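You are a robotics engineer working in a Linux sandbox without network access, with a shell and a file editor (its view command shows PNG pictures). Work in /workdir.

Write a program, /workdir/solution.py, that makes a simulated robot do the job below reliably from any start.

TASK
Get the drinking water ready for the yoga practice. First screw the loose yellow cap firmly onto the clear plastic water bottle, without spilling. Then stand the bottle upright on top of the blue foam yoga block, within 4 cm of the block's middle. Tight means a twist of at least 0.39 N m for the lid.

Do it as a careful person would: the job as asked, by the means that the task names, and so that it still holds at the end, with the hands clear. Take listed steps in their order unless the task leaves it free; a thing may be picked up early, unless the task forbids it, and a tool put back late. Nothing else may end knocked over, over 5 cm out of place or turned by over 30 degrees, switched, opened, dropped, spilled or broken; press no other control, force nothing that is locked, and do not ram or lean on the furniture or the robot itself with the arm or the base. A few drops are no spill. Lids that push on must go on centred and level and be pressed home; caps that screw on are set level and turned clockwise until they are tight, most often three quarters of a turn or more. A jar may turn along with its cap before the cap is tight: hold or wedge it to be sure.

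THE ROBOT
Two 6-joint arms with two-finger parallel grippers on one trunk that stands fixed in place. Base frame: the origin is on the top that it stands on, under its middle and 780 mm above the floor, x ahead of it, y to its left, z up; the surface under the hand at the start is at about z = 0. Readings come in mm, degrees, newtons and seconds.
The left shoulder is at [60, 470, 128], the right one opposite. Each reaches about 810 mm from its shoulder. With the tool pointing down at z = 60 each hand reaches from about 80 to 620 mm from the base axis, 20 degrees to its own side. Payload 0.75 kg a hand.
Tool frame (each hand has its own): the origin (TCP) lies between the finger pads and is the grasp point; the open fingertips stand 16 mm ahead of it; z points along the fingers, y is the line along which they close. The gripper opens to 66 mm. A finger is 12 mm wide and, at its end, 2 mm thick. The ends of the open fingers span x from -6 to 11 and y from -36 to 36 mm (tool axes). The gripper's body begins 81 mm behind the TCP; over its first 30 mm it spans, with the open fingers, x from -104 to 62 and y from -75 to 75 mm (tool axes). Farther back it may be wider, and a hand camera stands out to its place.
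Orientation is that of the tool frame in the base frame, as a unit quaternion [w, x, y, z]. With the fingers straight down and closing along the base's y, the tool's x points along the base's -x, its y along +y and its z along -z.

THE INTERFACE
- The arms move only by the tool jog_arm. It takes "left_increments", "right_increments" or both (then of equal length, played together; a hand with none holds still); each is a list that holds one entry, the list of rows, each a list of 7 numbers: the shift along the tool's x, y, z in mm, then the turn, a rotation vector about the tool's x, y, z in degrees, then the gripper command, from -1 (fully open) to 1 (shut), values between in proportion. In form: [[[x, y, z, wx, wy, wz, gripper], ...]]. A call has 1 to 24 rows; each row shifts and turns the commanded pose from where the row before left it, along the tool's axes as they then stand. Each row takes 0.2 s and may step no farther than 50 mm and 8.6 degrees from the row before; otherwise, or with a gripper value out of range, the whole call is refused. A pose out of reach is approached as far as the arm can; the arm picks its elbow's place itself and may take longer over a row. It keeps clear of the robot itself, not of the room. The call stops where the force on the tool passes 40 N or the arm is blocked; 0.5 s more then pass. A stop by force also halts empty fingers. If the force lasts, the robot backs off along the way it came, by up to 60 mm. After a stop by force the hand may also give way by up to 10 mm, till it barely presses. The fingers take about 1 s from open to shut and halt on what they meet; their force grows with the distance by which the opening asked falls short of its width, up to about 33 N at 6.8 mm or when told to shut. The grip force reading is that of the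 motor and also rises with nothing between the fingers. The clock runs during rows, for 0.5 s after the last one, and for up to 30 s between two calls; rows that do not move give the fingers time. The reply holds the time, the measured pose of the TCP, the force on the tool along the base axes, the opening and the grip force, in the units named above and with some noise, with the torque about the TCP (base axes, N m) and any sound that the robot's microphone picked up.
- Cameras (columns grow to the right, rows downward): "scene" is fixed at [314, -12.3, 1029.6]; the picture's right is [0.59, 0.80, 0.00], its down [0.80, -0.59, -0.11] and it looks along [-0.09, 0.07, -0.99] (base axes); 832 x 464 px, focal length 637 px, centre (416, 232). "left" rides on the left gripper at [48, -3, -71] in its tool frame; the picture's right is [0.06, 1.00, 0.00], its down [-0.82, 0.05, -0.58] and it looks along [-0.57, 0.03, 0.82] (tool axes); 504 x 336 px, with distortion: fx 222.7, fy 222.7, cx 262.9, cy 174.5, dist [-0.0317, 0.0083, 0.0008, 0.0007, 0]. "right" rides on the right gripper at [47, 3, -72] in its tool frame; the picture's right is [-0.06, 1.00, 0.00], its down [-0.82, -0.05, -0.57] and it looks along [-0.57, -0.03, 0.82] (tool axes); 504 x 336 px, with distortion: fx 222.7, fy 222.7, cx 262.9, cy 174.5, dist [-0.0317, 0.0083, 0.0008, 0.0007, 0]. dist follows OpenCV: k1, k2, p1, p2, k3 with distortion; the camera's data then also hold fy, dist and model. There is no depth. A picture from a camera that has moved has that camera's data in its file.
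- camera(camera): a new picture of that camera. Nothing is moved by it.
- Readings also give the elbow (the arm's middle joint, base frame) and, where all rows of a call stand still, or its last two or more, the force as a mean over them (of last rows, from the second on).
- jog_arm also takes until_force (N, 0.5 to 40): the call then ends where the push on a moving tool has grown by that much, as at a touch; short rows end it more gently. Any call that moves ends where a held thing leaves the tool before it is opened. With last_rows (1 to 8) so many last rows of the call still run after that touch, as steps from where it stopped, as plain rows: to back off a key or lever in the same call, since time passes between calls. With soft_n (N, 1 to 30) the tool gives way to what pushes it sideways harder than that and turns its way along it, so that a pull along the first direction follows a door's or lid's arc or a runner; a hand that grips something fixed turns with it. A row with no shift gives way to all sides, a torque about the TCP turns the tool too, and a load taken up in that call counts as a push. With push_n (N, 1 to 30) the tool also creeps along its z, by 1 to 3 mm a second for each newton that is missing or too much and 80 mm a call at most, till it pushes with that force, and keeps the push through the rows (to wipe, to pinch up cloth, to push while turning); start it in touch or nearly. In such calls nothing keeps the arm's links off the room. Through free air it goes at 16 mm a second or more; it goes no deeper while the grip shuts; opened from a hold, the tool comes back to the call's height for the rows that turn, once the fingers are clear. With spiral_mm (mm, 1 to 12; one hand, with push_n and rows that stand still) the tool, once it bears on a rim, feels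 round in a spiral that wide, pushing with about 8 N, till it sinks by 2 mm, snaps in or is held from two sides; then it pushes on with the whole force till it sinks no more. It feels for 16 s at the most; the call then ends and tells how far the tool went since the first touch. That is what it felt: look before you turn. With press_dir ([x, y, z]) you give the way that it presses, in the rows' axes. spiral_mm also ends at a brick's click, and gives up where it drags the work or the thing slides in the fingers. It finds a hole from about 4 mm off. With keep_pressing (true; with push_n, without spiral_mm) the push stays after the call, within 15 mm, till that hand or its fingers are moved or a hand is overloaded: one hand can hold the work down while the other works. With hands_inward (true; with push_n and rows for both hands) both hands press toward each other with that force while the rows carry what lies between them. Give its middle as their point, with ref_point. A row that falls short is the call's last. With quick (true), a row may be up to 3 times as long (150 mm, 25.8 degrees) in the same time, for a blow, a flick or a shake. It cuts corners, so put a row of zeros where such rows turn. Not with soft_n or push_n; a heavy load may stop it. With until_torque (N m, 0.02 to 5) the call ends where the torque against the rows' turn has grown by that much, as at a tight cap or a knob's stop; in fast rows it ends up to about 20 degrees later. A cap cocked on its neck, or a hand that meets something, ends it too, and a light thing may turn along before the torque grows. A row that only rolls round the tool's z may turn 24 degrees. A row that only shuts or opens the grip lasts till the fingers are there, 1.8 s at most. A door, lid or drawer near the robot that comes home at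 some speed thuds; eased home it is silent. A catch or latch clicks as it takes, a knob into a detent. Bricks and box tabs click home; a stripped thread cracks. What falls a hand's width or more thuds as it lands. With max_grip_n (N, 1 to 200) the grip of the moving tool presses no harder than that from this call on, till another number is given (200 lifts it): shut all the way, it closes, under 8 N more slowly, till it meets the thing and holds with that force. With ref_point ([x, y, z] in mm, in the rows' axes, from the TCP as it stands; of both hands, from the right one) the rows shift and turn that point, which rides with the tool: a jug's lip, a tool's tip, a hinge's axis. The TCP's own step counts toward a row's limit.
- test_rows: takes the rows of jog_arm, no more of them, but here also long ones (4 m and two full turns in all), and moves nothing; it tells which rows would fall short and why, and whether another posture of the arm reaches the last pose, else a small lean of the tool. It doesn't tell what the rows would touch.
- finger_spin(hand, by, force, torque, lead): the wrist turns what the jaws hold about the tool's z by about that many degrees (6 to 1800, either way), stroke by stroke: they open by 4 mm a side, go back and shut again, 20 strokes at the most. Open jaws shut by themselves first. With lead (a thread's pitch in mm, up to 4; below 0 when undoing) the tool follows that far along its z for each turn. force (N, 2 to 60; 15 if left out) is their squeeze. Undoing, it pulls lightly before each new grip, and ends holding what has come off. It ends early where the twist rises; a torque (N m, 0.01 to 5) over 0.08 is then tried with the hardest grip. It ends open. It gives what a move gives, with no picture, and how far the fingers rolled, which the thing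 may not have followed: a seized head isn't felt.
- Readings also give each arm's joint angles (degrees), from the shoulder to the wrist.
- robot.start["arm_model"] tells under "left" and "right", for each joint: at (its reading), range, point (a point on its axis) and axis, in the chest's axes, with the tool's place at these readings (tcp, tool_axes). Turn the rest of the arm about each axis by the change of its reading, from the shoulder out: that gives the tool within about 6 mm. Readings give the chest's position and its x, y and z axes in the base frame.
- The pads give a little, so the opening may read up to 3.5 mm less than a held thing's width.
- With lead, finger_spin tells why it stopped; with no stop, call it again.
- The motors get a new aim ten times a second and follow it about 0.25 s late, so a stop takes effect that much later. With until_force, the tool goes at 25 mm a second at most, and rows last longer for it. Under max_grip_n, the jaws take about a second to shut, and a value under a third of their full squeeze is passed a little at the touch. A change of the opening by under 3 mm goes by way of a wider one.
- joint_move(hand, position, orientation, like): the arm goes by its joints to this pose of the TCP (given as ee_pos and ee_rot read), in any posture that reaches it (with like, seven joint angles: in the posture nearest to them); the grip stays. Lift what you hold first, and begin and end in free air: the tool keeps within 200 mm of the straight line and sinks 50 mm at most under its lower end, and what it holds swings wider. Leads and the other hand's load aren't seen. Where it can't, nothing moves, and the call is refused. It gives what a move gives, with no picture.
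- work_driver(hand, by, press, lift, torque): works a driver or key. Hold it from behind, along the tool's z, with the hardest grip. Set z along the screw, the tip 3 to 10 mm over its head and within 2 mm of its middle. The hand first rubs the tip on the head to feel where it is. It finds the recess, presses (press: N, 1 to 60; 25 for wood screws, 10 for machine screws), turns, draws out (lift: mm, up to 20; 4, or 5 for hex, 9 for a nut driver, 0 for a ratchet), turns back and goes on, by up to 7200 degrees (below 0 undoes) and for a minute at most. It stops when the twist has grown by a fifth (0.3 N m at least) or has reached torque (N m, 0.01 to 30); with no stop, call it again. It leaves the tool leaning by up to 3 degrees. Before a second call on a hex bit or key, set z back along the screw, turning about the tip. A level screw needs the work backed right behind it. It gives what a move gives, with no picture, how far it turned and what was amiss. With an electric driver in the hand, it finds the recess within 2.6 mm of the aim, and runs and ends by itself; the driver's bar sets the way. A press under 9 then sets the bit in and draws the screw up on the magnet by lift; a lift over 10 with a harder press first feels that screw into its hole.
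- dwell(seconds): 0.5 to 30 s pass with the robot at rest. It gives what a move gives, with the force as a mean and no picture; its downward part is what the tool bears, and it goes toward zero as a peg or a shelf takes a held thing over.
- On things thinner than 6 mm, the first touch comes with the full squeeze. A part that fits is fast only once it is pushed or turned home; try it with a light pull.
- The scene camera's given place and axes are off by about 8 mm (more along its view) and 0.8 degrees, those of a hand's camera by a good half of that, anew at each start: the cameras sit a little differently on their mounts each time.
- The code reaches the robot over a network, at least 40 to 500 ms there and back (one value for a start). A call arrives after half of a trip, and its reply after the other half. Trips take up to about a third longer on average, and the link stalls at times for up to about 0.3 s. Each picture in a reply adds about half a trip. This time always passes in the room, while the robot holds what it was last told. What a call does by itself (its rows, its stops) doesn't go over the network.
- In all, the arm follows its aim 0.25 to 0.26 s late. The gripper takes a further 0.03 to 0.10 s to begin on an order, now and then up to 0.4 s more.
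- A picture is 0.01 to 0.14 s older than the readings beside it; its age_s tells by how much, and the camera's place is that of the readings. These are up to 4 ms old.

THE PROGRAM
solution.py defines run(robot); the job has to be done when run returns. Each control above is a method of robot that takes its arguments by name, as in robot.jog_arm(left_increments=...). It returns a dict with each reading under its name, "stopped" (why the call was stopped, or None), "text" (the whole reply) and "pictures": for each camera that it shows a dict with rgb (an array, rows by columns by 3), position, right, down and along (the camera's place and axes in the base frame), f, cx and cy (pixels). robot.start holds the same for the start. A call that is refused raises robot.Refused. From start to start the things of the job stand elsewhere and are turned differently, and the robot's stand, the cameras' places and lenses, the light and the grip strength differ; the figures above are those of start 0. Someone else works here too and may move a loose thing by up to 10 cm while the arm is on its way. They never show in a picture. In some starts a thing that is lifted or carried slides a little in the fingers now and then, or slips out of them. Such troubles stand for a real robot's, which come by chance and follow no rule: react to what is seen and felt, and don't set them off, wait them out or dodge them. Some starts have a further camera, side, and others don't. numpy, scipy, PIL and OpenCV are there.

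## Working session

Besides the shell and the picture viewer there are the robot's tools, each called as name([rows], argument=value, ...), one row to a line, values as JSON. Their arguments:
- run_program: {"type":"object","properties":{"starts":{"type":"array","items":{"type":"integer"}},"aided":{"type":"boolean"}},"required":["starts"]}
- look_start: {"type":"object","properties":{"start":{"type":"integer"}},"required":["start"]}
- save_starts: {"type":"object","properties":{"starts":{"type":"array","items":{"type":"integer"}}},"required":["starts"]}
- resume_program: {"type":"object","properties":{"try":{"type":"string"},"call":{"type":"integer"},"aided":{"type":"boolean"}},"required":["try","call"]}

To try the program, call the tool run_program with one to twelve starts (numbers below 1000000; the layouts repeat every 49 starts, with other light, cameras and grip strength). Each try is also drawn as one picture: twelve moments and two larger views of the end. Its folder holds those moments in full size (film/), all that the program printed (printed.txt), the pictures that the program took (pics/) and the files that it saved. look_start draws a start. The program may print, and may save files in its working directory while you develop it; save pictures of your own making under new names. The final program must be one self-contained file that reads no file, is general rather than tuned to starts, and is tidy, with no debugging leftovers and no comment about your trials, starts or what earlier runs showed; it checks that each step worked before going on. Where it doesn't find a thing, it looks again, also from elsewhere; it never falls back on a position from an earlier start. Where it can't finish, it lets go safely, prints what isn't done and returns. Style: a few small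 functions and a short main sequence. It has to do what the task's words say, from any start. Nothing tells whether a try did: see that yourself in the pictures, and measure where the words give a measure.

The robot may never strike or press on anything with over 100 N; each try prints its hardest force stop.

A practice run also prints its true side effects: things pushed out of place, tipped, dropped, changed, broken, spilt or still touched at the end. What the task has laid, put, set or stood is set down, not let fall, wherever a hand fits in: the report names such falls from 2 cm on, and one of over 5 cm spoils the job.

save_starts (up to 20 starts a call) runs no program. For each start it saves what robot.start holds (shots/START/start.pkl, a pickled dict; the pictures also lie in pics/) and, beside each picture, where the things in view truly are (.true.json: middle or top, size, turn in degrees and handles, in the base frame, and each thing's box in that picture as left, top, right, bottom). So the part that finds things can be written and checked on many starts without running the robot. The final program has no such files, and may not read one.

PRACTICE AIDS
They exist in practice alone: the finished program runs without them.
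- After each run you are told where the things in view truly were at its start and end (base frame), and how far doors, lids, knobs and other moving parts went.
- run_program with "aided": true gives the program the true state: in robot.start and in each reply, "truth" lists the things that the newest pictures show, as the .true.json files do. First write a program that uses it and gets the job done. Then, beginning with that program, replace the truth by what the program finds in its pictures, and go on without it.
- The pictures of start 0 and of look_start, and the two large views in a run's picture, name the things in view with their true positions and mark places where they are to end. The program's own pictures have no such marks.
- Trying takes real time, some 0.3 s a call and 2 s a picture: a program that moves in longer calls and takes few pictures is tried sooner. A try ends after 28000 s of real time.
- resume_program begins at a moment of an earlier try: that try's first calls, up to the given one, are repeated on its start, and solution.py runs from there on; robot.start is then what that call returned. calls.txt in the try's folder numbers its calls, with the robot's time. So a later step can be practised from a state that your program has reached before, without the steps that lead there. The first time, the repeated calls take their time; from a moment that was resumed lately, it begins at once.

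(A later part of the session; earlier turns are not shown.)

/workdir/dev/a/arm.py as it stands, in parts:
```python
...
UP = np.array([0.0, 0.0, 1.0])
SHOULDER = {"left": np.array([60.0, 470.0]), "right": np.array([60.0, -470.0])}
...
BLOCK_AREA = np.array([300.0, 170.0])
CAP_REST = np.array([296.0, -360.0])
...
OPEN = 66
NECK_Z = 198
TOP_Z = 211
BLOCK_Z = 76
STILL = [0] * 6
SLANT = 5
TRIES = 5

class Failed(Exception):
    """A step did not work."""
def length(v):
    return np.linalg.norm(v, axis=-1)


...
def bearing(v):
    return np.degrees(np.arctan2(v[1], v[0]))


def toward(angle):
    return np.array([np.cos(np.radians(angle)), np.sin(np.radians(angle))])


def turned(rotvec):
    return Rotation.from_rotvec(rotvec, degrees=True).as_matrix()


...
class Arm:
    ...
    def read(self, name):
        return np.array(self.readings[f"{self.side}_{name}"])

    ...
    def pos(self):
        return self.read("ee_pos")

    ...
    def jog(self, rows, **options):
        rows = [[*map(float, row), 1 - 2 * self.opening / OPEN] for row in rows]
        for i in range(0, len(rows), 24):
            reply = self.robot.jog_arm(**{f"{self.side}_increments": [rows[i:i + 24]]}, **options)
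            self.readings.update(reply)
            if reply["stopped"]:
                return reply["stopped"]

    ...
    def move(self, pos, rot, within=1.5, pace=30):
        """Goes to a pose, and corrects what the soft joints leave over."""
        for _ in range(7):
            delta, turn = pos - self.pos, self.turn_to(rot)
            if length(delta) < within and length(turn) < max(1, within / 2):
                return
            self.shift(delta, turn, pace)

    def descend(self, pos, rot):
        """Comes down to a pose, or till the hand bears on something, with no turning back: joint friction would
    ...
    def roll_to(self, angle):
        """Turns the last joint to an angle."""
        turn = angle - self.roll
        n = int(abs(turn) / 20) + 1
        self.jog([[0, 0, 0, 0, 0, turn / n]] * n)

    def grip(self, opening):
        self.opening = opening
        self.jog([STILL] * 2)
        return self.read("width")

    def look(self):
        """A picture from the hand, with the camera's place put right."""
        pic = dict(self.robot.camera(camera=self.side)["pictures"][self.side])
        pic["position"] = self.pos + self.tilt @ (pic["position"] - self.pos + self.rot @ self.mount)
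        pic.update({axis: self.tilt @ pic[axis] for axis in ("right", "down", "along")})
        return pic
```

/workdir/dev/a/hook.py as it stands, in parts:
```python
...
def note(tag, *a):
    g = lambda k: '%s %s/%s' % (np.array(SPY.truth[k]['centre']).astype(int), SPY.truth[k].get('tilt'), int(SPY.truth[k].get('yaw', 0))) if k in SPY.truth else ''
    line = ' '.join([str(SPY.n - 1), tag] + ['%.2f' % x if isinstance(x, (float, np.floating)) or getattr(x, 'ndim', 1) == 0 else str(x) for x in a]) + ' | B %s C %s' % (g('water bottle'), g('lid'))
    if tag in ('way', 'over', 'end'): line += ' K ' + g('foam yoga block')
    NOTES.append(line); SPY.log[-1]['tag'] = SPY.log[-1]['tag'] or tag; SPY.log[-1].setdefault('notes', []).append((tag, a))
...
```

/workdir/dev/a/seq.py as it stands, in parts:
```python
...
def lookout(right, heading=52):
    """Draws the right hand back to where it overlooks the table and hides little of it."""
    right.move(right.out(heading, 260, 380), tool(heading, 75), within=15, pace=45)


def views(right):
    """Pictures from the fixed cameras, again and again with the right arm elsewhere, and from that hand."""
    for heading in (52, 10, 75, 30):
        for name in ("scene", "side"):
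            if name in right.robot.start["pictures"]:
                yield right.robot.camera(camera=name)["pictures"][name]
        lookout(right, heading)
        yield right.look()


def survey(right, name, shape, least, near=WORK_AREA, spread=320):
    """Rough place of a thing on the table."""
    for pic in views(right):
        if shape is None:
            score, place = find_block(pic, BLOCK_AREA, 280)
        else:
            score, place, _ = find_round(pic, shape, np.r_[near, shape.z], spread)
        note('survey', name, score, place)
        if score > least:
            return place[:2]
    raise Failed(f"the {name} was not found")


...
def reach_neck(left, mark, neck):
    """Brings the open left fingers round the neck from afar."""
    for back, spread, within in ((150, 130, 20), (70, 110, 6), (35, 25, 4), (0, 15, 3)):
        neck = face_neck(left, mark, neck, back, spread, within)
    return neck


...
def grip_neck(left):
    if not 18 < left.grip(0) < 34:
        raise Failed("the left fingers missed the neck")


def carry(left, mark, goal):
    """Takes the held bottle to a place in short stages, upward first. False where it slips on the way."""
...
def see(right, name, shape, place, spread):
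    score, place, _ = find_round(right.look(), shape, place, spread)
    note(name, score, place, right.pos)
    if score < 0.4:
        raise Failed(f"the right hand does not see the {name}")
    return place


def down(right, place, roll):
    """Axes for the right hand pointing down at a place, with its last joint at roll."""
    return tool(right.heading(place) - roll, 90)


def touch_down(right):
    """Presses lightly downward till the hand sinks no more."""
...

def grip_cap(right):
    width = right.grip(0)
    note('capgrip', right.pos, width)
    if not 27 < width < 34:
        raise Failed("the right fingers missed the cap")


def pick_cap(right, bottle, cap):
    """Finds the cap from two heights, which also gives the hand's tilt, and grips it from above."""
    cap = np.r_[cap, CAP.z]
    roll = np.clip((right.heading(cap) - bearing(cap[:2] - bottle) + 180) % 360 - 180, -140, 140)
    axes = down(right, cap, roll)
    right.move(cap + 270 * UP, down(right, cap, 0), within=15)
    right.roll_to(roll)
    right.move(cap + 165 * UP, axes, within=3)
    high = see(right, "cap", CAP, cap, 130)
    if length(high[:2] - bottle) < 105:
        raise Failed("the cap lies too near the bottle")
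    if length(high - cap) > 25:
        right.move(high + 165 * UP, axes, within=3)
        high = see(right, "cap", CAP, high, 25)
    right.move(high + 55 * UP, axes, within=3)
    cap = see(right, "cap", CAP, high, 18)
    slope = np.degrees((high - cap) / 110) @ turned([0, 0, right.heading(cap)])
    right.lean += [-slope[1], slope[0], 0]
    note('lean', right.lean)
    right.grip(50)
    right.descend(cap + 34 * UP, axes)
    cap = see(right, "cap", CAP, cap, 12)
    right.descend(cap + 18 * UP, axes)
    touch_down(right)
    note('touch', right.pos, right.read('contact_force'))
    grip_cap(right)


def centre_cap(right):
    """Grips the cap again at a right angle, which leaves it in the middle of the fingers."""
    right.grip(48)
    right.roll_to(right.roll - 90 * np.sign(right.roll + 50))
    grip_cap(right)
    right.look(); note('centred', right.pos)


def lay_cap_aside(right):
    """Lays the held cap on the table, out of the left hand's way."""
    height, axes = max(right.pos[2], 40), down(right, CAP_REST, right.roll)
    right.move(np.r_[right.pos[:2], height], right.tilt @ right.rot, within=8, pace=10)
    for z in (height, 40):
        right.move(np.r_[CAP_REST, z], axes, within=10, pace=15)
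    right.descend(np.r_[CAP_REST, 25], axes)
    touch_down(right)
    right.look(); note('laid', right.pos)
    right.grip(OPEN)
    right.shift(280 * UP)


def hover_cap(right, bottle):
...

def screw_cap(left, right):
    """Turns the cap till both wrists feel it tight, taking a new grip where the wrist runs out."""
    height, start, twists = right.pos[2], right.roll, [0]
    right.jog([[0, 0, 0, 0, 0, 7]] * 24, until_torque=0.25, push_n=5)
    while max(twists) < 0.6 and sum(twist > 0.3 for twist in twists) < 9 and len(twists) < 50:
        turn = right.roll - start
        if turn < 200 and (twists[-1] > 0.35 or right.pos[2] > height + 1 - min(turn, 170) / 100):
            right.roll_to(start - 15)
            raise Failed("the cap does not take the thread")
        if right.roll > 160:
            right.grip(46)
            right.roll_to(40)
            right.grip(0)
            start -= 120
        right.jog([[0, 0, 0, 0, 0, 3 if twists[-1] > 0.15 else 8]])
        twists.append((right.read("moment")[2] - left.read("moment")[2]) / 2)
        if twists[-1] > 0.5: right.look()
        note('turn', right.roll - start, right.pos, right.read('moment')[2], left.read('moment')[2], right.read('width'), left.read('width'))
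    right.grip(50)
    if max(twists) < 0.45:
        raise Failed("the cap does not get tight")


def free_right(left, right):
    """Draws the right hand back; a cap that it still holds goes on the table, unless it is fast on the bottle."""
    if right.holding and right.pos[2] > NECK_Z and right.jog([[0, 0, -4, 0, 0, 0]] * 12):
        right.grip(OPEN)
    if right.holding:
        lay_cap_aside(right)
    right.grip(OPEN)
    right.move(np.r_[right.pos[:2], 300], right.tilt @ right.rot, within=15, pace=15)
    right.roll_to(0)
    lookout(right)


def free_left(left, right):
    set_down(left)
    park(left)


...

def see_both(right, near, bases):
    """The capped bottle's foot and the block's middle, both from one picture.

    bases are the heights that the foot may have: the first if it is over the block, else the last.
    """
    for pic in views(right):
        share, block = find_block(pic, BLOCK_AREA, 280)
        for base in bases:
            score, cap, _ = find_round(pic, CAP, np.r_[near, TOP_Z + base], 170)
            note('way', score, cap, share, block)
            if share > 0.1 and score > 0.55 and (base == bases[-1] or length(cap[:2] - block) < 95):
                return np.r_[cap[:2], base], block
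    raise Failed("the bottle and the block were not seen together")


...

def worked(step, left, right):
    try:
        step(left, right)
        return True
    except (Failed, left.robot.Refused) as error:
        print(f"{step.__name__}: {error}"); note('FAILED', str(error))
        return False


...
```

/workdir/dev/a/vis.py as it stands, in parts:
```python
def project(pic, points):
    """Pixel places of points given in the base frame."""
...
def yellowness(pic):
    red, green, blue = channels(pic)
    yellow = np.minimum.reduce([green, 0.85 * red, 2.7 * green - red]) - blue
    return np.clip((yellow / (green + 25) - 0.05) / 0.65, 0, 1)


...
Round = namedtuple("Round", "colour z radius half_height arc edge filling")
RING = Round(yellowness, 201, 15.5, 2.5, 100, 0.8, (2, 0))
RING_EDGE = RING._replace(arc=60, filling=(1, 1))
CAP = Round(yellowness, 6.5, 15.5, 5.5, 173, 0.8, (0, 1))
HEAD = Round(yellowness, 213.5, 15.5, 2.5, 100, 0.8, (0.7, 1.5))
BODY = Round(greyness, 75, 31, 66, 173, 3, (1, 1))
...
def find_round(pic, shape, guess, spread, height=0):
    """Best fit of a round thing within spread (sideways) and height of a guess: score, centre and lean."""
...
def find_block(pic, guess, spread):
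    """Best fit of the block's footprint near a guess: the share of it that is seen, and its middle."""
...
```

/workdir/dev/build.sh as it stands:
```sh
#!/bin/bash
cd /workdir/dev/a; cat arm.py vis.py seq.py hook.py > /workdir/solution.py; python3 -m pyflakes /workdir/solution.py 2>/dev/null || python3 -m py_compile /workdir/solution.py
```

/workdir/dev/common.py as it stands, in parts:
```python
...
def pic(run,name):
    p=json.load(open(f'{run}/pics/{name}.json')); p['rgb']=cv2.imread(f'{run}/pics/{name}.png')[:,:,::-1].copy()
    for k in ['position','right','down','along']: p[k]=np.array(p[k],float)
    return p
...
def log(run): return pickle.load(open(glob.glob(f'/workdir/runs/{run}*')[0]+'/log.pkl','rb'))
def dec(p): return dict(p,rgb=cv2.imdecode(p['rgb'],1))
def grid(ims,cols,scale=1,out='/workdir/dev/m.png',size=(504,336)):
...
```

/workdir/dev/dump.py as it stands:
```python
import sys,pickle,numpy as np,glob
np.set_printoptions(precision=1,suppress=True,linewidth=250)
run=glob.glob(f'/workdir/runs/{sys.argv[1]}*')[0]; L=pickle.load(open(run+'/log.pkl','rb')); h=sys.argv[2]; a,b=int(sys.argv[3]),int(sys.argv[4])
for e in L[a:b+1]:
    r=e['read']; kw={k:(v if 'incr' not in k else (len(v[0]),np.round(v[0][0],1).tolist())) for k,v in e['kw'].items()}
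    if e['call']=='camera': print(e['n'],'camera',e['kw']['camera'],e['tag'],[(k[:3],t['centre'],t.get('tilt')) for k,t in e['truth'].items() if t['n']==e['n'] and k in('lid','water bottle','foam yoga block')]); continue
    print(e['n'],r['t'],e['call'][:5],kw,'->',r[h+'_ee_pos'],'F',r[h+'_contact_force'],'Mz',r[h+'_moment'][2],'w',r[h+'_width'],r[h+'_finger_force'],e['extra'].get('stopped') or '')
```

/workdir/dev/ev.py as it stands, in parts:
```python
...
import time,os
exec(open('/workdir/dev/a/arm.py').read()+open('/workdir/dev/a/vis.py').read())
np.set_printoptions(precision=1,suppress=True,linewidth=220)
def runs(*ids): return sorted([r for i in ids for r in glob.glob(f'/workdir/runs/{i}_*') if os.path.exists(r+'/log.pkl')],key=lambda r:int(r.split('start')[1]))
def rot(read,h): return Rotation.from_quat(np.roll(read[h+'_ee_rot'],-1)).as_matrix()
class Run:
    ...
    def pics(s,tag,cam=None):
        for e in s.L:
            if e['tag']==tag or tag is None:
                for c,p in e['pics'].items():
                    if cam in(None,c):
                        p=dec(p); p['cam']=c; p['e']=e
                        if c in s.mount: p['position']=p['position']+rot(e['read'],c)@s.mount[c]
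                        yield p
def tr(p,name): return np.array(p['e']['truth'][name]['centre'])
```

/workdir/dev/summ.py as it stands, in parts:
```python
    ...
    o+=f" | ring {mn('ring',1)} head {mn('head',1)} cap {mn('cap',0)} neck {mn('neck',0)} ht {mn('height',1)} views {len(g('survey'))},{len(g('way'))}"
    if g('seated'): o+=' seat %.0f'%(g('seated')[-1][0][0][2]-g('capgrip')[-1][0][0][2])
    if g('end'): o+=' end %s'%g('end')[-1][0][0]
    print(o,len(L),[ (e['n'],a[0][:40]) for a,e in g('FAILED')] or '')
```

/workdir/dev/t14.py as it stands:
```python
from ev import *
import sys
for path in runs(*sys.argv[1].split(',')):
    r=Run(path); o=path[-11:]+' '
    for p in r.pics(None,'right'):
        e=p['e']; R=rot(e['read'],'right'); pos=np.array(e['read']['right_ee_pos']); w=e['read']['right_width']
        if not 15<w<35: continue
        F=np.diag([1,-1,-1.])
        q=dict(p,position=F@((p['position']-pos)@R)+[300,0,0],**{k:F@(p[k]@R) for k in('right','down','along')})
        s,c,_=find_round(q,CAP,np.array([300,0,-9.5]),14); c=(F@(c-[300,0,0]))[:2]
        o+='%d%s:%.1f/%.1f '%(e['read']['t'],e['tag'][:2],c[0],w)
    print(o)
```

```bash
cd /workdir/dev && for s in 5 11 13; do grep -B2 -A1 "force on the tool" ../runs/024_start$s/notes.txt | cut -c1-170; done; export OMP_NUM_THREADS=1; python3 t14.py 024 | sed -E 's/[0-9]+(ri|ne):/ /g' | cut -c1-420; python3 - <<'E'
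from common import *
ims=[]
for run,ns in (('024_start10',(0,2)),('024_start13',(0,12,14)),('024_start14',(3,4,8))):
  L=log(run); S=[e for e in L if any(t=='slide' for t,a in e.get('notes',[]))]
  for n in ns:
        e=S[n]
        for c,p in e['pics'].items(): ims.append((dec(p)['rgb'][80:220,158:368],f"{run[-2:]} {e['n']}"))
grid(ims,4,0.75)
E
```

```text
133 capgrip [ 279.6 -144.8   17.3] 30.60 | B [ 135 -151  107] 0/-123 C [ 280 -146    7] 0/-90
144 laid [ 297.1 -359.4   16.9] | B [ 135 -151  107] 0/-123 C [ 297 -361    7] 0/-126
   ! 145 jog_arm stopped in row 1 (right hand): the force on the tool passed its limit at 40 N (the readings are from after the stop); the commanded pose is now the measu
   ! 146 jog_arm {'stops so far': '1, the hardest at 40 N'}
158 touch [ 298.1 -358.9   16.1] [ 2.1 -0.1 10.3] | B [192 -93 107] 0/-23 C [ 299 -361    7] 0/-116
159 capgrip [ 297.9 -358.9   16.1] 30.10 | B [192 -93 107] 0/-23 C [ 299 -361    7] 0/-116
   ! 161 jog_arm stopped in row 5 (right hand): the force on the tool passed its limit at 40 N (the readings are from after the stop); the commanded pose is now the measu
   ! 162 jog_arm {'stops so far': '1, the hardest at 40 N'}
187 capgrip [ 236.5 -203.7   15.8] 29.80 | B [ 362 -156  107] 0/111 C [ 230 -199    7] 0/-90
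197 laid [ 297.3 -358.7   15.9] | B [ 362 -156  107] 0/111 C [ 293 -354    7] 0/-122
   ! 198 jog_arm stopped in row 1 (right hand): the force on the tool passed its limit at 40 N (the readings are from after the stop); the commanded pose is now the measu
   ! 199 jog_arm {'stops so far': '1, the hardest at 40 N'}
/024_start5 147la:-0.8/30.6 211ce:4.2/30.6  1.2/29.6  1.4/29.6  1.6/29.6  1.4/29.6  1.4/29.6  1.6/29.6  6.1/29.6  1.5/29.6 246se:0.9/29.6 265tu:1.2/29.6 266tu:0.8/29.7 267tu:0.6/29.7 268tu:0.1/30.1 
024_start10 131la:-3.7/30.2 200ce:1.6/30.5  2.1/30.4  2.4/30.4  2.0/30.4  2.3/30.4  2.3/30.4  2.1/30.5  2.0/30.4 236se:2.0/30.4 255tu:1.8/30.4 256tu:1.5/30.6 258tu:1.6/30.5 
024_start11 123la:-1.3/30.3 183ce:-6.4/28.9  -4.5/28.8  -5.1/28.8  -4.8/28.8  -5.2/28.8  -5.0/28.8  -4.3/28.8  -4.7/28.8  -4.3/28.8  -4.4/28.8  -4.3/28.8  -4.7/28.8 227se:-4.4/28.5 252tu:-8.7/28.4 
024_start12 108la:-2.5/30.1 176ce:4.9/30.5  3.0/30.5  3.4/30.5  3.2/30.5  2.9/30.5  2.7/30.5  3.5/30.5 208se:3.2/30.5 229tu:3.0/30.5 234tu:0.4/29.7 
024_start13 271la:-1.6/29.8 371ce:7.6/30.0  7.7/30.1  7.9/30.1  8.3/30.1  8.1/30.1  8.1/30.1  8.4/30.1  8.2/30.1  8.2/30.4  8.4/30.4  8.2/30.4  8.4/30.4  7.4/30.5  7.2/30.5  7.2/30.5  7.0/30.5 435se:7.5/30.4 457la:6.6/30.2 587ce:4.7/30.5  6.4/30.5  5.4/30.5  6.0/30.4  6.2/30.4  6.2/30.4  6.3/30.4  6.2/30.4 633se:6.4/30.4 658tu:4.7/30.2 659tu:4.6/30.1 661tu:4.2/30.2 663tu:3.6/30.2 
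024_start14 121la:-1.7/30.6 198ce:-2.2/29.4  -1.7/29.4  -2.9/29.8  -2.3/29.6  -2.9/29.6  -2.4/29.6  -2.8/29.6  -3.0/29.6  -2.3/29.6 237se:-3.1/29.6 260la:-5.3/29.3 353ce:1.8/30.1  1.8/29.7  1.5/29.7  1.9/29.7  1.9/29.7  1.9/29.7  2.1/29.7  2.0/29.7  1.6/29.7  3.3/29.7 392se:1.1/29.7 412tu:1.1/29.7 413tu:1.2/29.8 414tu:1.2/29.8 
```

View /workdir/dev/m.png

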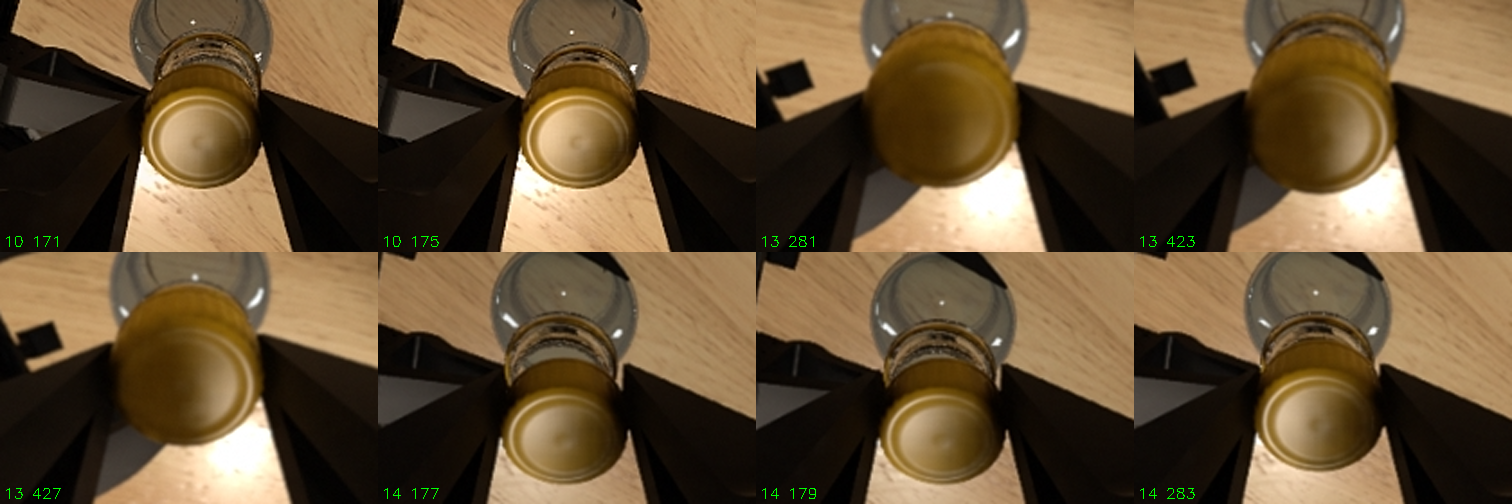

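```bash
cd /workdir/dev && export OMP_NUM_THREADS=1; python3 dump.py 024_start5 right 127 146 | grep -v camera | cut -c1-190 | sed 's/right_increments/r/'; python3 dump.py 024_start11 right 154 163 | grep -v camera | cut -c1-190| sed 's/right_increments/r/'; python3 - <<'E'
from ev import *
ims=[]
for run,ns in (('024_start10',(0,2)),('024_start13',(12,)),('024_start14',(3,8)),('024_start5',(1,)),('024_start11',(4,)),('024_start12',(0,))):
  L=log(run); S=[e for e in L if any(t=='slide' for t,a in e.get('notes',[]))]
  for n in ns:
        e=S[n]
        for c,p in e['pics'].items(): ims.append((255*yellowness(dec(p))[80:220,158:368],f"{run[-2:]} {e['n']}"))
grid(ims,4,0.7)
E
```

```text
127 121.5 jog_a {'r': (2, [0.3, 0.3, 2.8, -0.1, -0.1, 0.0, -0.5])} -> [279.9, -153.0, 39.9] F [2.1, 0.6, 5.4] Mz -0.06 w 50.0 0.2 
129 123.2 jog_a {'r': (3, [0.4, 1.4, 2.3, -0.1, 0.1, 0.0, -0.5])} -> [277.1, -149.8, 31.9] F [-1.4, -1.1, 4.5] Mz -0.02 w 50.0 0.0 
130 124.2 jog_a {'r': (2, [-0.6, 0.3, 3.5, -0.1, -0.1, -0.0, -0.5])} -> [278.3, -148.0, 25.2] F [0.3, 2.6, 5.1] Mz -0.07 w 50.0 0.1 
131 126.5 jog_a {'r': (8, [0.0, 0.0, 0.0, 0.0, 0.0, 0.0, -0.5]), 'push_n': 3} -> [279.5, -147.0, 17.4] F [-0.3, 2.6, 15.7] Mz 0.04 w 49.6 0.0 
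132 128.8 jog_a {'r': (8, [0.0, 0.0, 0.0, 0.0, 0.0, 0.0, -0.5]), 'push_n': 3} -> [279.5, -147.1, 17.4] F [0.5, 3.5, 12.9] Mz 0.04 w 49.6 0.0 
133 130.2 jog_a {'r': (2, [0.0, 0.0, 0.0, 0.0, 0.0, 0.0, 1.0])} -> [279.6, -144.8, 17.3] F [-4.1, -1.7, 5.8] Mz 0.04 w 30.6 33.2 
134 131.4 jog_a {'r': (3, [-0.5, -0.2, -7.5, 0.0, 0.0, 0.0, 1.0])} -> [276.9, -152.7, 21.6] F [0.7, 0.8, -9.1] Mz 0.02 w 30.6 33.1 
135 132.7 jog_a {'r': (3, [-1.5, 2.0, -6.2, -0.8, -0.5, 0.1, 1.0])} -> [280.2, -146.2, 40.2] F [1.5, 1.6, -8.2] Mz 0.02 w 30.6 33.1 
136 136.4 jog_a {'r': (15, [0.9, -14.3, 0.4, 0.2, 0.1, 2.4, 1.0])} -> [295.7, -354.6, 42.9] F [9.9, 6.7, -3.5] Mz 0.02 w 30.6 32.7 
137 137.6 jog_a {'r': (3, [-0.8, -1.5, 2.4, 0.4, -0.4, 0.1, 1.0])} -> [297.7, -359.0, 40.1] F [4.4, 3.1, 3.4] Mz -0.09 w 30.6 32.9 
138 138.7 jog_a {'r': (2, [0.7, -0.8, 3.5, 0.5, 0.2, -0.2, 1.0])} -> [296.9, -360.8, 36.0] F [1.5, 1.0, 6.5] Mz -0.03 w 30.6 33.1 
139 139.8 jog_a {'r': (2, [0.8, 0.2, 3.4, 0.2, 0.2, -0.1, 1.0])} -> [295.8, -360.3, 28.6] F [-0.1, -0.9, 6.9] Mz -0.07 w 30.6 33.5 
140 140.7 jog_a {'r': (1, [0.2, 0.5, 3.6, -0.4, 0.0, -0.0, 1.0])} -> [296.1, -359.7, 25.9] F [1.3, 1.3, 6.5] Mz 0.03 w 30.6 33.1 
141 143.1 jog_a {'r': (8, [0.0, 0.0, 0.0, 0.0, 0.0, 0.0, 1.0]), 'push_n': 3} -> [297.0, -359.1, 18.1] F [0.4, 1.3, 7.0] Mz -0.06 w 30.6 33.2 
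142 145.3 jog_a {'r': (8, [0.0, 0.0, 0.0, 0.0, 0.0, 0.0, 1.0]), 'push_n': 3} -> [297.1, -359.4, 16.9] F [2.0, 2.3, 6.7] Mz -0.07 w 30.6 32.8 
143 147.6 jog_a {'r': (8, [0.0, 0.0, 0.0, 0.0, 0.0, 0.0, 1.0]), 'push_n': 3} -> [297.1, -359.4, 16.9] F [2.1, 1.8, 7.6] Mz -0.07 w 30.6 33.3 
145 149.0 jog_a {'r': (2, [0.0, 0.0, 0.0, 0.0, 0.0, 0.0, -1.0])} -> [293.2, -366.1, 17.9] F [-0.1, -0.3, 0.8] Mz -0.1 w 56.8 0.0 stopped in row 1 (right hand): the force on th
146 151.6 jog_a {'r': (10, [-1.6, -1.6, -27.9, 0.0, 0.0, 0.0, -1.0])} -> [291.6, -367.7, 295.2] F [-5.7, -3.4, -7.5] Mz 0.02 w 65.7 0.0 
154 170.1 jog_a {'r': (2, [0.0, -0.1, 3.5, 0.0, -0.1, -0.1, -0.5])} -> [297.6, -359.9, 33.7] F [1.8, -0.4, 6.3] Mz -0.08 w 50.1 0.0 
155 171.2 jog_a {'r': (2, [0.0, 0.4, 3.5, -0.0, 0.0, 0.1, -0.5])} -> [299.0, -359.7, 26.7] F [2.7, -0.4, 7.6] Mz -0.02 w 50.1 0.0 
156 172.0 jog_a {'r': (1, [0.4, -0.5, 2.2, 0.2, 0.2, 0.0, -0.5])} -> [297.4, -359.3, 24.4] F [-3.2, -1.6, 3.4] Mz 0.04 w 50.1 0.1 
157 174.2 jog_a {'r': (8, [0.0, 0.0, 0.0, 0.0, 0.0, 0.0, -0.5]), 'push_n': 3} -> [298.0, -359.2, 16.6] F [2.0, 0.4, 6.6] Mz 0.07 w 50.1 0.0 
158 176.5 jog_a {'r': (8, [0.0, 0.0, 0.0, 0.0, 0.0, 0.0, -0.5]), 'push_n': 3} -> [298.1, -358.9, 16.1] F [2.1, -0.1, 10.3] Mz 0.04 w 49.8 0.0 
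159 177.9 jog_a {'r': (2, [0.0, 0.0, 0.0, 0.0, 0.0, 0.0, 1.0])} -> [297.9, -358.9, 16.1] F [-0.4, -1.4, 11.5] Mz -0.01 w 30.1 33.2 
160 180.0 jog_a {'r': (2, [0.0, 0.0, 0.0, 0.0, 0.0, 0.0, -0.5])} -> [298.0, -358.7, 16.2] F [0.9, 2.2, -0.3] Mz 0.06 w 47.9 0.0 
161 181.8 jog_a {'r': (5, [0.0, 0.0, 0.0, 0.0, 0.0, -18.0, -0.5])} -> [292.7, -356.0, 16.3] F [-2.9, -1.5, 0.9] Mz 0.12 w 47.9 0.2 stopped in row 5 (right hand): the force on 
162 183.0 jog_a {'r': (2, [0.0, 0.0, 0.0, 0.0, 0.0, 0.0, 1.0])} -> [292.6, -355.8, 16.4] F [-0.3, 0.3, -0.6] Mz 0.12 w 28.9 33.3 
```

View /workdir/dev/m.png

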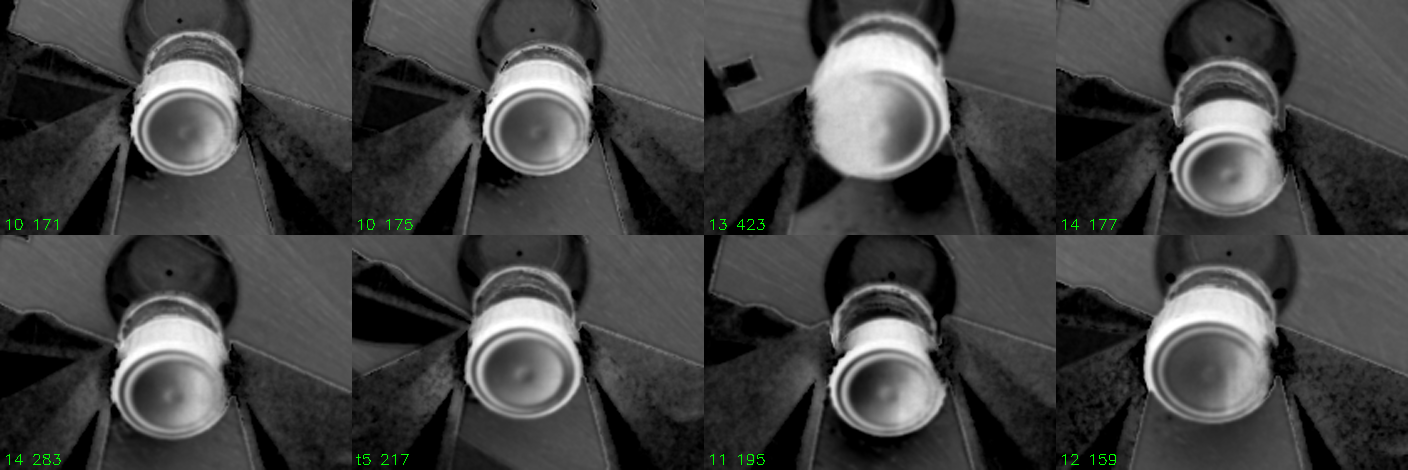

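```bash
cd /workdir/dev && export OMP_NUM_THREADS=1; cat > t15.py <<'E'
from ev import *
import sys
def paint(pic,cap,r=17.5):
    rim=project(pic,cap-6*UP+r*np.c_[toward(np.arange(0,360,15.)).T,np.zeros(24)])
    return dict(pic,rgb=cv2.fillConvexPoly(pic['rgb'].copy(),rim.round().astype(np.int32),(0,0,0)))
HELD=CAP._replace(filling=(1,1))
ALL=[]
for path in runs(*sys.argv[1].split(',')):
    r=Run(path); res=[]; lean=np.zeros(3); leans={}
    for e in r.L:
        for t,a in e.get('notes',[]):
            if t=='lean': lean=a[0].copy()
        leans[e['n']]=lean
    for p in r.pics(None,'right'):
        e=p['e']; N=dict(e.get('notes',[]))
        if 'slide' not in N or N['slide'][0]!=5 or e['read']['right_width']<28.3 or tr(p,'lid')[2]<217.5: continue
        R=rot(e['read'],'right'); pos=np.array(e['read']['right_ee_pos'])
        T=turned(turned([0,0,bearing(pos[:2]-SHOULDER['right'])])@leans[e['n']])
        p['position']=pos+T@(p['position']-pos); p.update({k:T@p[k] for k in('right','down','along')})
        F=T@R@turned([0,-5,0]); d=((tr(p,'lid')-tr(p,'water bottle'))*[1,1,0]@F)[:2]
        s,cap,_=find_round(p,HELD,pos-9.5*UP,12)
        row=[s]
        for shape in (RING_EDGE,RING_EDGE._replace(arc=45),RING_EDGE._replace(arc=75)):
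            s2,ring,_=find_round(paint(p,cap),shape,np.r_[cap[:2],pos[2]-28]+4*F[:,0],12)
            row+=[s2,*(((cap-ring)@F)[:2]-d)]
        row.append(((cap-pos)@F)[1]); res.append(row)
    res=np.array(res); ALL+=list(res); np.set_printoptions(precision=2); print(path[-11:],len(res),res.mean(0),'\n      sd',res.std(0))
ALL=np.array(ALL); print(ALL.mean(0),'\n',ALL.std(0),'\n',ALL.min(0))
E
python3 t15.py 023,024
```

```text
/023_start5 6 [0.56 0.99 1.95 1.79 0.99 1.99 1.74 0.92 1.84 1.86 1.67] 
      sd [0.03 0.02 0.88 0.85 0.02 0.8  0.9  0.06 0.83 0.96 0.57]
/024_start5 3 [0.91 0.93 1.64 1.37 0.97 1.73 1.39 0.77 1.54 1.54 0.99] 
      sd [0.02 0.07 0.12 0.09 0.02 0.18 0.2  0.1  0.1  0.1  0.09]
024_start10 3 [ 0.88  0.72  1.7   0.22  0.84  1.72  0.54  0.63  1.7   0.08 -1.15] 
      sd [0.01 0.19 0.06 0.28 0.17 0.06 0.52 0.2  0.05 0.31 0.02]
024_start11 7 [ 0.81  0.98  1.52 -0.36  1.    1.5  -0.31  0.93  1.49 -0.46  0.26] 
      sd [0.05 0.06 0.31 0.48 0.   0.33 0.54 0.12 0.31 0.48 0.09]
023_start12 3 [ 0.84  0.9   1.62 -0.19  0.96  1.65 -0.12  0.73  1.54 -0.06 -0.54] 
      sd [0.01 0.12 0.1  0.16 0.03 0.08 0.12 0.14 0.07 0.26 0.18]
024_start12 2 [ 0.76  0.51 -9.45  3.74  0.71 -9.38  3.81  0.38 -5.29 -1.96 -0.84] 
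      sd [ 0.04  0.14 11.58  3.84  0.25 11.65  3.77  0.14  7.42  1.66  0.16]
023_start13 6 [ 0.73  0.72 -0.46 -1.08  0.8  -0.35 -1.23  0.61 -2.78  1.01 -1.1 ] 
      sd [0.02 0.26 4.6  1.16 0.25 4.61 1.27 0.22 6.65 4.69 0.35]
024_start13 2 [ 0.86  0.48  0.83 -0.05  0.62  0.81  0.76  0.36 -4.73 -0.07 -0.75] 
      sd [0.01 0.07 0.53 0.27 0.04 0.46 0.15 0.03 5.87 0.08 0.21]
024_start14 10 [ 0.74  0.91  1.09 -0.24  0.97  1.29 -0.22  0.79  1.04 -0.12  1.97] 
      sd [0.07 0.11 0.99 0.59 0.05 0.96 0.66 0.15 0.98 0.58 0.18]
[0.76 0.85 0.67 0.26 0.92 0.75 0.31 0.75 0.23 0.32 0.47] 
 [0.11 0.2  3.93 1.59 0.16 3.93 1.63 0.22 4.   2.11 1.27] 
 [  0.53   0.33 -21.03  -3.64   0.41 -21.03  -3.87   0.25 -13.49  -3.62  -1.81]
```

```bash
cd /workdir/dev && grep -B6 -A4 -m1 "left the tool" ../runs/024_start13/notes.txt | cut -c1-170;  python3 dump.py 024_start13 left 75 83 | grep -v camera | cut -c1-200; echo; grep -B14 -A3 "does not stand" ../runs/024_start14/notes.txt | cut -c1-190
```

```text
70 height 4.00 0.71 [390.6 -97.1 188.6] 24.10 -7.20 | B [412 -76 107] 1/120 C [ 230 -200    7] 0/-90
72 height 3.50 0.70 [390.8 -97.2 188.9] 24.10 -10.80 | B [412 -76 107] 1/120 C [ 230 -200    7] 0/-90
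74 height 4.50 0.71 [391.3 -97.2 189.4] 24.10 -12.40 | B [412 -77 108] 1/120 C [ 230 -200    7] 0/-90
76 height 4.50 0.72 [391.1 -97.5 194.9] 24.10 -12.20 | B [413 -78 113] 1/120 C [ 230 -200    7] 0/-90
78 height 4.00 0.71 [391.3 -97.4 202.7] 24.10 -13.90 | B [414 -79 121] 1/120 C [ 230 -200    7] 0/-90
80 height -30.00 0.97 [ 388.1 -101.9  219.6] 20.60 -9.60 | B [414 -87 107] 0/118 C [ 230 -200    7] 0/-90
   ! 81 jog_arm stopped in row 1 (left hand): the held thing left the tool; the commanded pose is now the measured one
81 FAILED stopped in row 1 (left hand): the held thing left the tool; the commanded pose is now the measured one | B [414 -87 107] 0/118 C [ 230 -200    7] 0/-90
86 down [ 388.3 -102.2  220.7] 0.60 | B [414 -87 107] 0/118 C [ 230 -200    7] 0/-90
91 survey bottle 0.97 [416.2 -94.1  75. ] | B [414 -87 107] 0/118 C [ 230 -200    7] 0/-90
92 survey cap 1.00 [ 233.6 -206.5    6.5] | B [414 -87 107] 0/118 C [ 230 -200    7] 0/-90
75 98.8 jog_a {'left_increments': (2, [-5.0, -0.0, -0.1, 0.0, -0.6, -0.0, 1.0])} -> [391.1, -97.5, 194.9] F [2.5, -4.0, -12.2] Mz 0.01 w 24.1 28.7 
77 100.8 jog_a {'left_increments': (2, [-3.8, -0.0, -0.0, 0.0, -0.3, 0.1, 1.0])} -> [391.3, -97.4, 202.7] F [0.4, -0.3, -13.9] Mz 0.06 w 24.1 29.0 
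79 102.9 jog_a {'left_increments': (2, [0.1, -3.2, 1.3, 0.3, 0.2, 0.1, 1.0])} -> [388.1, -101.9, 219.6] F [0.0, 1.6, -9.6] Mz -0.02 w 20.6 0.1 
81 104.6 jog_a {'left_increments': (2, [3.5, 0.0, -0.1, 0.0, 1.0, 0.1, 1.0])} -> [388.3, -102.0, 220.3] F [-1.2, 1.7, 0.9] Mz 0.01 w 0.1 22.6 stopped in row 1 (left hand): the held thing left the tool
82 106.0 jog_a {'right_increments': (2, [0.0, 0.0, 0.0, 0.0, 0.0, 0.0, -1.0])} -> [388.3, -102.1, 220.4] F [-1.3, 0.9, 1.6] Mz 0.0 w 0.1 23.3 
83 108.2 jog_a {'right_increments': (6, [3.5, -0.0, 12.8, 0.0, 0.0, 0.0, -1.0])} -> [388.3, -102.1, 220.6] F [-0.2, 0.7, -0.4] Mz 0.03 w 0.1 22.8 

402 height 16.00 0.75 [249.5 172.2 294.3] 26.00 -3.30 | B [267 174 207] 3/-94 C [264 178 311] 3/-11
404 height 16.00 0.75 [252.8 193.8 293.8] 26.00 -3.70 | B [270 194 209] 3/-96 C [267 199 312] 3/-14
406 height 17.00 0.89 [255.8 214.1 293.8] 26.00 -4.40 | B [274 214 211] 4/-98 C [271 220 314] 4/-15
407 way 0.79 [285.5 262.3 303. ] 0.63 [278. 232.] | B [274 214 211] 4/-98 C [270 220 314] 4/-15 K [280 215  38] 0/-61
407 over [255.8 214.1 293.8] [ -7.5 -30.3] | B [274 214 211] 4/-98 C [270 220 314] 4/-15 K [280 215  38] 0/-61
408 height 17.00 0.88 [255.8 214.1 293.8] 26.00 -4.40 | B [274 214 211] 4/-98 C [270 220 314] 4/-15
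410 height 15.50 0.76 [251.2 209.7 293.1] 26.00 -8.50 | B [269 209 210] 3/-99 C [266 215 313] 3/-16
412 height 15.50 0.79 [248.5 200.8 293.4] 26.00 -7.30 | B [266 201 210] 3/-99 C [263 206 313] 3/-16
414 height 16.50 0.82 [249.1 187.2 292.1] 26.00 -6.70 | B [266 188 207] 3/-97 C [264 192 311] 3/-14
415 way 0.79 [274.8 227.5 303. ] 0.53 [278. 232.] | B [266 188 207] 3/-97 C [264 192 311] 3/-14 K [280 215  38] 0/-61
415 over [249.1 187.2 292.1] [3.2 4.5] | B [266 188 207] 3/-97 C [264 192 311] 3/-14 K [280 215  38] 0/-61
423 down [249.2 187.6 269.1] 17.60 | B [267 189 183] 3/-96 C [264 193 287] 3/-14
428 way 0.79 [271.7 205.8 287. ] 0.40 [278. 232.] | B [270 185 183] 0/-96 C [270 185 286] 0/-14 K [280 215  38] 0/-61
428 end [ 6.3 26.2] | B [270 185 183] 0/-96 C [270 185 286] 0/-14 K [280 215  38] 0/-61
428 FAILED the bottle does not stand in the block's middle | B [270 185 183] 0/-96 C [270 185 286] 0/-14
434 way 0.79 [271.7 205.8 287. ] 0.40 [278. 232.] | B [270 185 183] 0/-96 C [270 185 286] 0/-14 K [280 215  38] 0/-61
436 head 150 1.00 [246.  183.8 259.9] lean 2.40 rel [ 15.9 -34.6 164.9] | B [270 185 183] 0/-96 C [270 185 286] 0/-14
438 head 150 1.00 [246.9 178.6 261.2] lean 0.90 rel [ -2.5   0.2 156.1] | B [270 185 183] 0/-96 C [270 185 286] 0/-14
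```

```bash
cd /workdir/dev && export OMP_NUM_THREADS=1; cat > t16.py <<'E'
from ev import *
import sys
for path in runs(*sys.argv[1].split(',')):
    r=Run(path); o=path[-11:]+' '; last=None
    for e in r.L:
        W=[a for t,a in e.get('notes',[]) if t=='way']
        T=[t for t,a in e.get('notes',[])]
        if W and ('over' in T or 'end' in T):
            c=list(e['pics'])[0]; a=W[-1]; g=lambda k:np.array(e['truth'][k]['centre'])
            err=(a[3]-a[1][:2])-(g('foam yoga block')-g('water bottle'))[:2]
            if c!=last: o+=f"{c}{np.round(e['pics'][c]['position']).astype(int)} "; last=c
            o+='%s true%s err%s z%d; '%(T[-1][:1] if 'FAILED' not in T else 'e',(g('foam yoga block')-g('water bottle'))[:2].astype(int),err.round().astype(int),g('water bottle')[2]-183)
    print(o)
E
python3 t16.py 020,021,022,024
```

```text
/020_start0 scene[ 314  -12 1030] o true[-13  17] err[ 2 -6] z22; o true[-3  8] err[ 2 -7] z23; e true[-2 13] err[ 5 -1] z0; 
/020_start1 scene[ 241   19 1027] o true[-4 -1] err[ 5 -2] z20; e true[-6 -2] err[1 3] z0; 
/020_start3 scene[-206  461  774] o true[-9 -2] err[ 5 13] z20; e true[-11 -10] err[0 7] z0; 
/021_start4 scene[253 -38 989] o true[ 4 16] err[  1 -11] z18; e true[ 1 24] err[0 0] z0; 
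/021_start5 
/022_start5 side[ -80 -113 1098] o true[2 2] err[ 6 10] z7; o true[ -4 -10] err[ 7 10] z7; e true[ -5 -15] err[1 3] z0; 
/024_start5 side[ -80 -113 1098] o true[0 6] err[8 5] z7; o true[-7 -5] err[8 7] z6; e true[-11  -2] err[1 3] z0; 
/021_start6 scene[ 279   12 1386] o true[3 4] err[ 5 -3] z20; e true[ 4 11] err[3 7] z0; 
/021_start7 scene[300 -56 994] o true[-11   6] err[-1  1] z13; o true[ 4 -2] err[-2  3] z12; e true[5 0] err[0 3] z0; 
/021_start8 scene[-94  43 650] o true[1 5] err[ 1 -5] z15; e true[-1 12] err[2 2] z0; 
/021_start9 
/022_start9 scene[-79  25 658] o true[-1  0] err[2 1] z18; e true[-3 -2] err[3 6] z0; 
022_start10 
024_start10 scene[496  28 954] o true[2 4] err[ 3 -5] z15; e true[3 5] err[ 0 -1] z0; 
022_start11 
024_start11 scene[ 367  -56 1405] o true[-2  2] err[1 5] z13; e true[-3  0] err[1 2] z0; 
022_start12 scene[ 270   90 1374] o true[-3  1] err[ 2 -3] z15; e true[-5  3] err[1 4] z0; 
024_start12 scene[ 270   90 1374] o true[-1  5] err[ 1 -1] z14; e true[-2  4] err[0 5] z0; 
022_start13 
024_start13 scene[-92  41 651] o true[ 9 20] err[  2 -11] z28; o true[-2 11] err[  0 -15] z28; e true[-7 18] err[7 0] z0; 
024_start14 scene[-252 -418  692] o true[6 1] err[-14 -31] z28; o true[14 27] err[-11 -22] z24; e true[10 30] err[-4 -4] z0; o true[3 5] err[ -2 -12] z19; e true[1 6] err[-2 -4] z0; 
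```

```bash
cd /workdir/dev && python3 - <<'E'
p='a/seq.py'; s=open(p).read()
def rep(a,b):
    global s
    assert s.count(a)==1,(s.count(a),a); s=s.replace(a,b)
a=s.index('def views'); b=s.index('def survey')
s=s[:a]+'''def fixed_views(robot):
    return (robot.camera(camera=name)["pictures"][name] for name in ("scene", "side") if name in robot.start["pictures"])


def views(right):
    """Pictures from the fixed cameras, again and again with the right arm elsewhere, and last from that hand."""
    yield from fixed_views(right.robot)
    for heading in (10, 75):
        lookout(right, heading)
        yield from fixed_views(right.robot)
    for heading in (75, 52, 30, 10):
        lookout(right, heading)
        yield right.look()


'''+s[b:]
a=s.index('def grip_cap'); b=s.index('def pick_cap')
s=s[:a]+'''def check_cap(right):
    if not 28.4 < right.read("width") < 34:
        raise Failed("the cap is not well in the fingers")


'''+s[b:]
a=s.index('    right.descend(cap + 34 * UP, axes)'); b=s.index('def screw_cap')
s=s[:a]+'''    right.descend(cap - PAD_MIDDLE * axes[:, 0] + 34 * UP, axes)
    cap = see(right, "cap", CAP, cap, 12)
    right.descend(cap - PAD_MIDDLE * axes[:, 0] + 18 * UP, axes)
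    touch_down(right)
    note('touch', right.pos, right.read('contact_force'))
    right.grip(0)
    right.move(np.r_[cap[:2], 40], axes, within=8, pace=10)
    note('capgrip', right.pos, right.read('width'))
    check_cap(right)


def lay_cap_aside(right):
    """Lays the held cap on the table, out of the left hand's way."""
    axes = down(right, CAP_REST, right.roll)
    for z in (right.pos[2], 40):
        right.move(np.r_[CAP_REST, z], axes, within=10, pace=15)
    right.descend(np.r_[CAP_REST, 21], axes)
    right.look(); note('laid', right.pos)


def cap_and_ring(right, ring):
    """Places of the held cap and of the ring under it; where the cap hides the ring, the ring's last place."""
    pic = right.look()
    cap = find_round(pic, HELD_CAP, right.pos - 9.5 * UP, 12)[1]
    outline = project(pic, cap + np.c_[16.5 * toward(np.arange(0, 360, 15)).T, np.full(24, -6)])
    pic["rgb"] = cv2.fillConvexPoly(pic["rgb"].copy(), outline.round().astype(np.int32), (0, 0, 0))
    score, seen, _ = find_round(pic, RING_EDGE, ring, 10)
    note('pair', score, (cap - right.pos) @ right.rot, (cap - seen) @ right.rot)
    return cap, seen if score > 0.75 else ring


def hover_cap(right, bottle):
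    """Brings the held cap, slanted, just over the neck and a little short of its middle. Gives the ring's place."""
    right.roll_to(-150)
    right.move(np.r_[right.pos[:2], 290], down(right, right.pos, -150), within=15)
    check_cap(right)
    flat = down(right, bottle, -150)
    axes, ring = flat @ turned([0, SLANT, 0]), np.r_[bottle, RING.z]
    right.move(ring - 25 * flat[:, 0] + 80 * UP, axes, within=4, pace=20)
    ring = see(right, "neck", RING, ring, 60)
    right.move(ring - 9 * flat[:, 0] + 65 * UP, axes, within=2, pace=10)
    for above in (55, 42):
        cap, ring = cap_and_ring(right, ring)
        right.descend(ring + (right.pos - cap) * [1, 1, 0] - 6 * flat[:, 0] + above * UP, axes)
    check_cap(right)
    return ring


def seat_cap(right, ring):
    """Slides the cap along the rim, steered by the camera, till its low edge hooks the neck; then levels it."""
    touch_down(right)
    rim, first = right.pos[2], np.r_[ring[:2], right.pos[2] - 28]
    ring = first
    for _ in range(16):
        cap, ring = cap_and_ring(right, ring)
        ahead, aside, _ = (ring - cap) * [1, 1, 0] @ right.rot
        note('slide', SLANT, np.r_[ahead, aside], right.pos[2] - rim, right.read('contact_force'))
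        if right.pos[2] < rim - 3.5 or ahead < -6 or length(ring - first) > 10:
            break
        right.jog([[0.7 if abs(aside) < 2 else 0, np.clip(aside / 4, -0.5, 0.5), 0, 0, 0, 0]] * 4, push_n=3)
    right.jog([[-0.5, 0, 0, 0, -SLANT / 6, 0]] * 6 + [STILL] * 4, push_n=3, ref_point=[0, 0, 12])
    right.look(); note('seated', right.pos, right.read('width'), SLANT, right.pos[2] - rim, right.read('contact_force'))
    if right.pos[2] > rim - 4.2:
        raise Failed("the cap does not go onto the neck")


'''+s[b:]
rep("    centre_cap(right)\n","")
rep('''    right.grip(OPEN)
    right.move(np.r_[right.pos[:2], 300], right.tilt @ right.rot, within=15, pace=15)
    right.roll_to(0)
''','''    right.grip(50)
    right.move(np.r_[right.pos[:2], 300], right.tilt @ right.rot, within=15, pace=15)
    right.grip(OPEN)
    right.roll_to(0)
''')
rep('''right.jog([[0, 0, -4, 0, 0, 0]] * 12):
        right.grip(OPEN)''','''right.jog([[0, 0, -4, 0, 0, 0]] * 16):
        right.grip(50)''')
a=s.index('def see_both'); b=s.index('def worked')
s=s[:a]+'''def see_both(pics, near, bases):
    """The capped bottle's foot and the way from there to the block's middle, both from one picture, or None.

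    bases are the heights that the foot may have: the first if it is over the block, else the last.
    """
    for pic in pics:
        share, block = find_block(pic, BLOCK_AREA, 280)
        for base in bases:
            score, cap, _ = find_round(pic, CAP, np.r_[near, TOP_Z + base], 170)
            note('way', score, cap, share, block)
            if share > 0.1 and score > 0.55 and (base == bases[-1] or length(cap[:2] - block) < 95):
                return np.r_[cap[:2], base], block - cap[:2]


def see_standing(left, right):
    seen = see_both(views(right), left.released, [BLOCK_Z, 0])
    if not seen:
        raise Failed("the bottle and the block were not seen together")
    return seen


def lift_onto_block(left, way, base):
    """Carries the held bottle low up to the block, then up and over its middle."""
    goal = left.pos + np.r_[way, BLOCK_Z + 20 - base]
    stops = [left.pos + np.r_[way * (1 - 190 / length(way)), 14]] if length(way) > 200 else [left.pos]
    for stop in stops + [np.r_[stops[0][:2], goal[2]]]:
        if not carry(left, HEAD, stop):
            raise Failed("the bottle slid in the fingers")
    for _ in range(6):
        if carry(left, HEAD, goal):
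            seen = see_both(fixed_views(left.robot), left.pos[:2], [BLOCK_Z + 20])
            note('over', left.pos, seen)
            if not seen or length(seen[1]) < 35:
                return
            goal[:2] = left.pos[:2] + seen[1]
        elif left.holding:
            goal[2] += 10
        else:
            raise Failed("the bottle slipped out of the fingers")


def stand_on_block(left, right):
    bottle, way = see_standing(left, right)
    reach_neck(left, HEAD, bottle + NECK_Z * UP)
    grip_neck(left)
    bottle, way = see_both(fixed_views(left.robot), left.pos[:2], [bottle[2]]) or (bottle, way)
    note('go', way)
    lift_onto_block(left, way, bottle[2])
    free_left(left, right)
    _, way = see_standing(left, right)
    note('end', way)
    if length(way) > 28:
        raise Failed("the bottle does not stand in the block's middle")


'''+s[b:]
open(p,'w').write(s)
p='a/vis.py'; s=open(p).read()
rep("arc=60, filling","arc=50, filling")
rep("HEAD = Round(","HELD_CAP = CAP._replace(filling=(1, 1))\nHEAD = Round(")
open(p,'w').write(s)
p='a/arm.py'; s=open(p).read()
rep("SLANT = 5\n","PAD_MIDDLE = 2.5\nSLANT = 5\n")
open(p,'w').write(s)
p='a/hook.py'; s=open(p).read()
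rep("('way', 'over', 'end')","('way', 'go', 'over', 'end')")
open(p,'w').write(s)
E
./build.sh
python3 - <<'E'
s=open('summ.py').read()
s=s.replace("""    if g('seated'): o+=' seat %.0f'%(g('seated')[-1][0][0][2]-g('capgrip')[-1][0][0][2])
""","""    if g('pair'): o+=' held %.0f slides %d'%(g('pair')[-1][0][1][0],len(g('slide')))
    sl=[(e['n'],h[0]) for e in L for h in('left','right') if h+'_increments' in e['kw'] and e['kw'][h+'_increments'][0][-1][6]==1 and e['read'][h+'_finger_force']<10]
    if sl: o+=f' SLIP{sl}'
""")
open('summ.py','w').write(s)
E
python3 summ.py 020,021,022,023,024 | grep -o -E "^[0-9a-z_]+|SLIP\[[^]]*\]" | grep -B1 SLIP
```

```text
021_start5
SLIP[(25, 'l'), (176, 'l')]
--
023_start5
SLIP[(141, 'r')]
--
023_start12
SLIP[(367, 'r')]
--
024_start13
SLIP[(33, 'l'), (79, 'l')]
```

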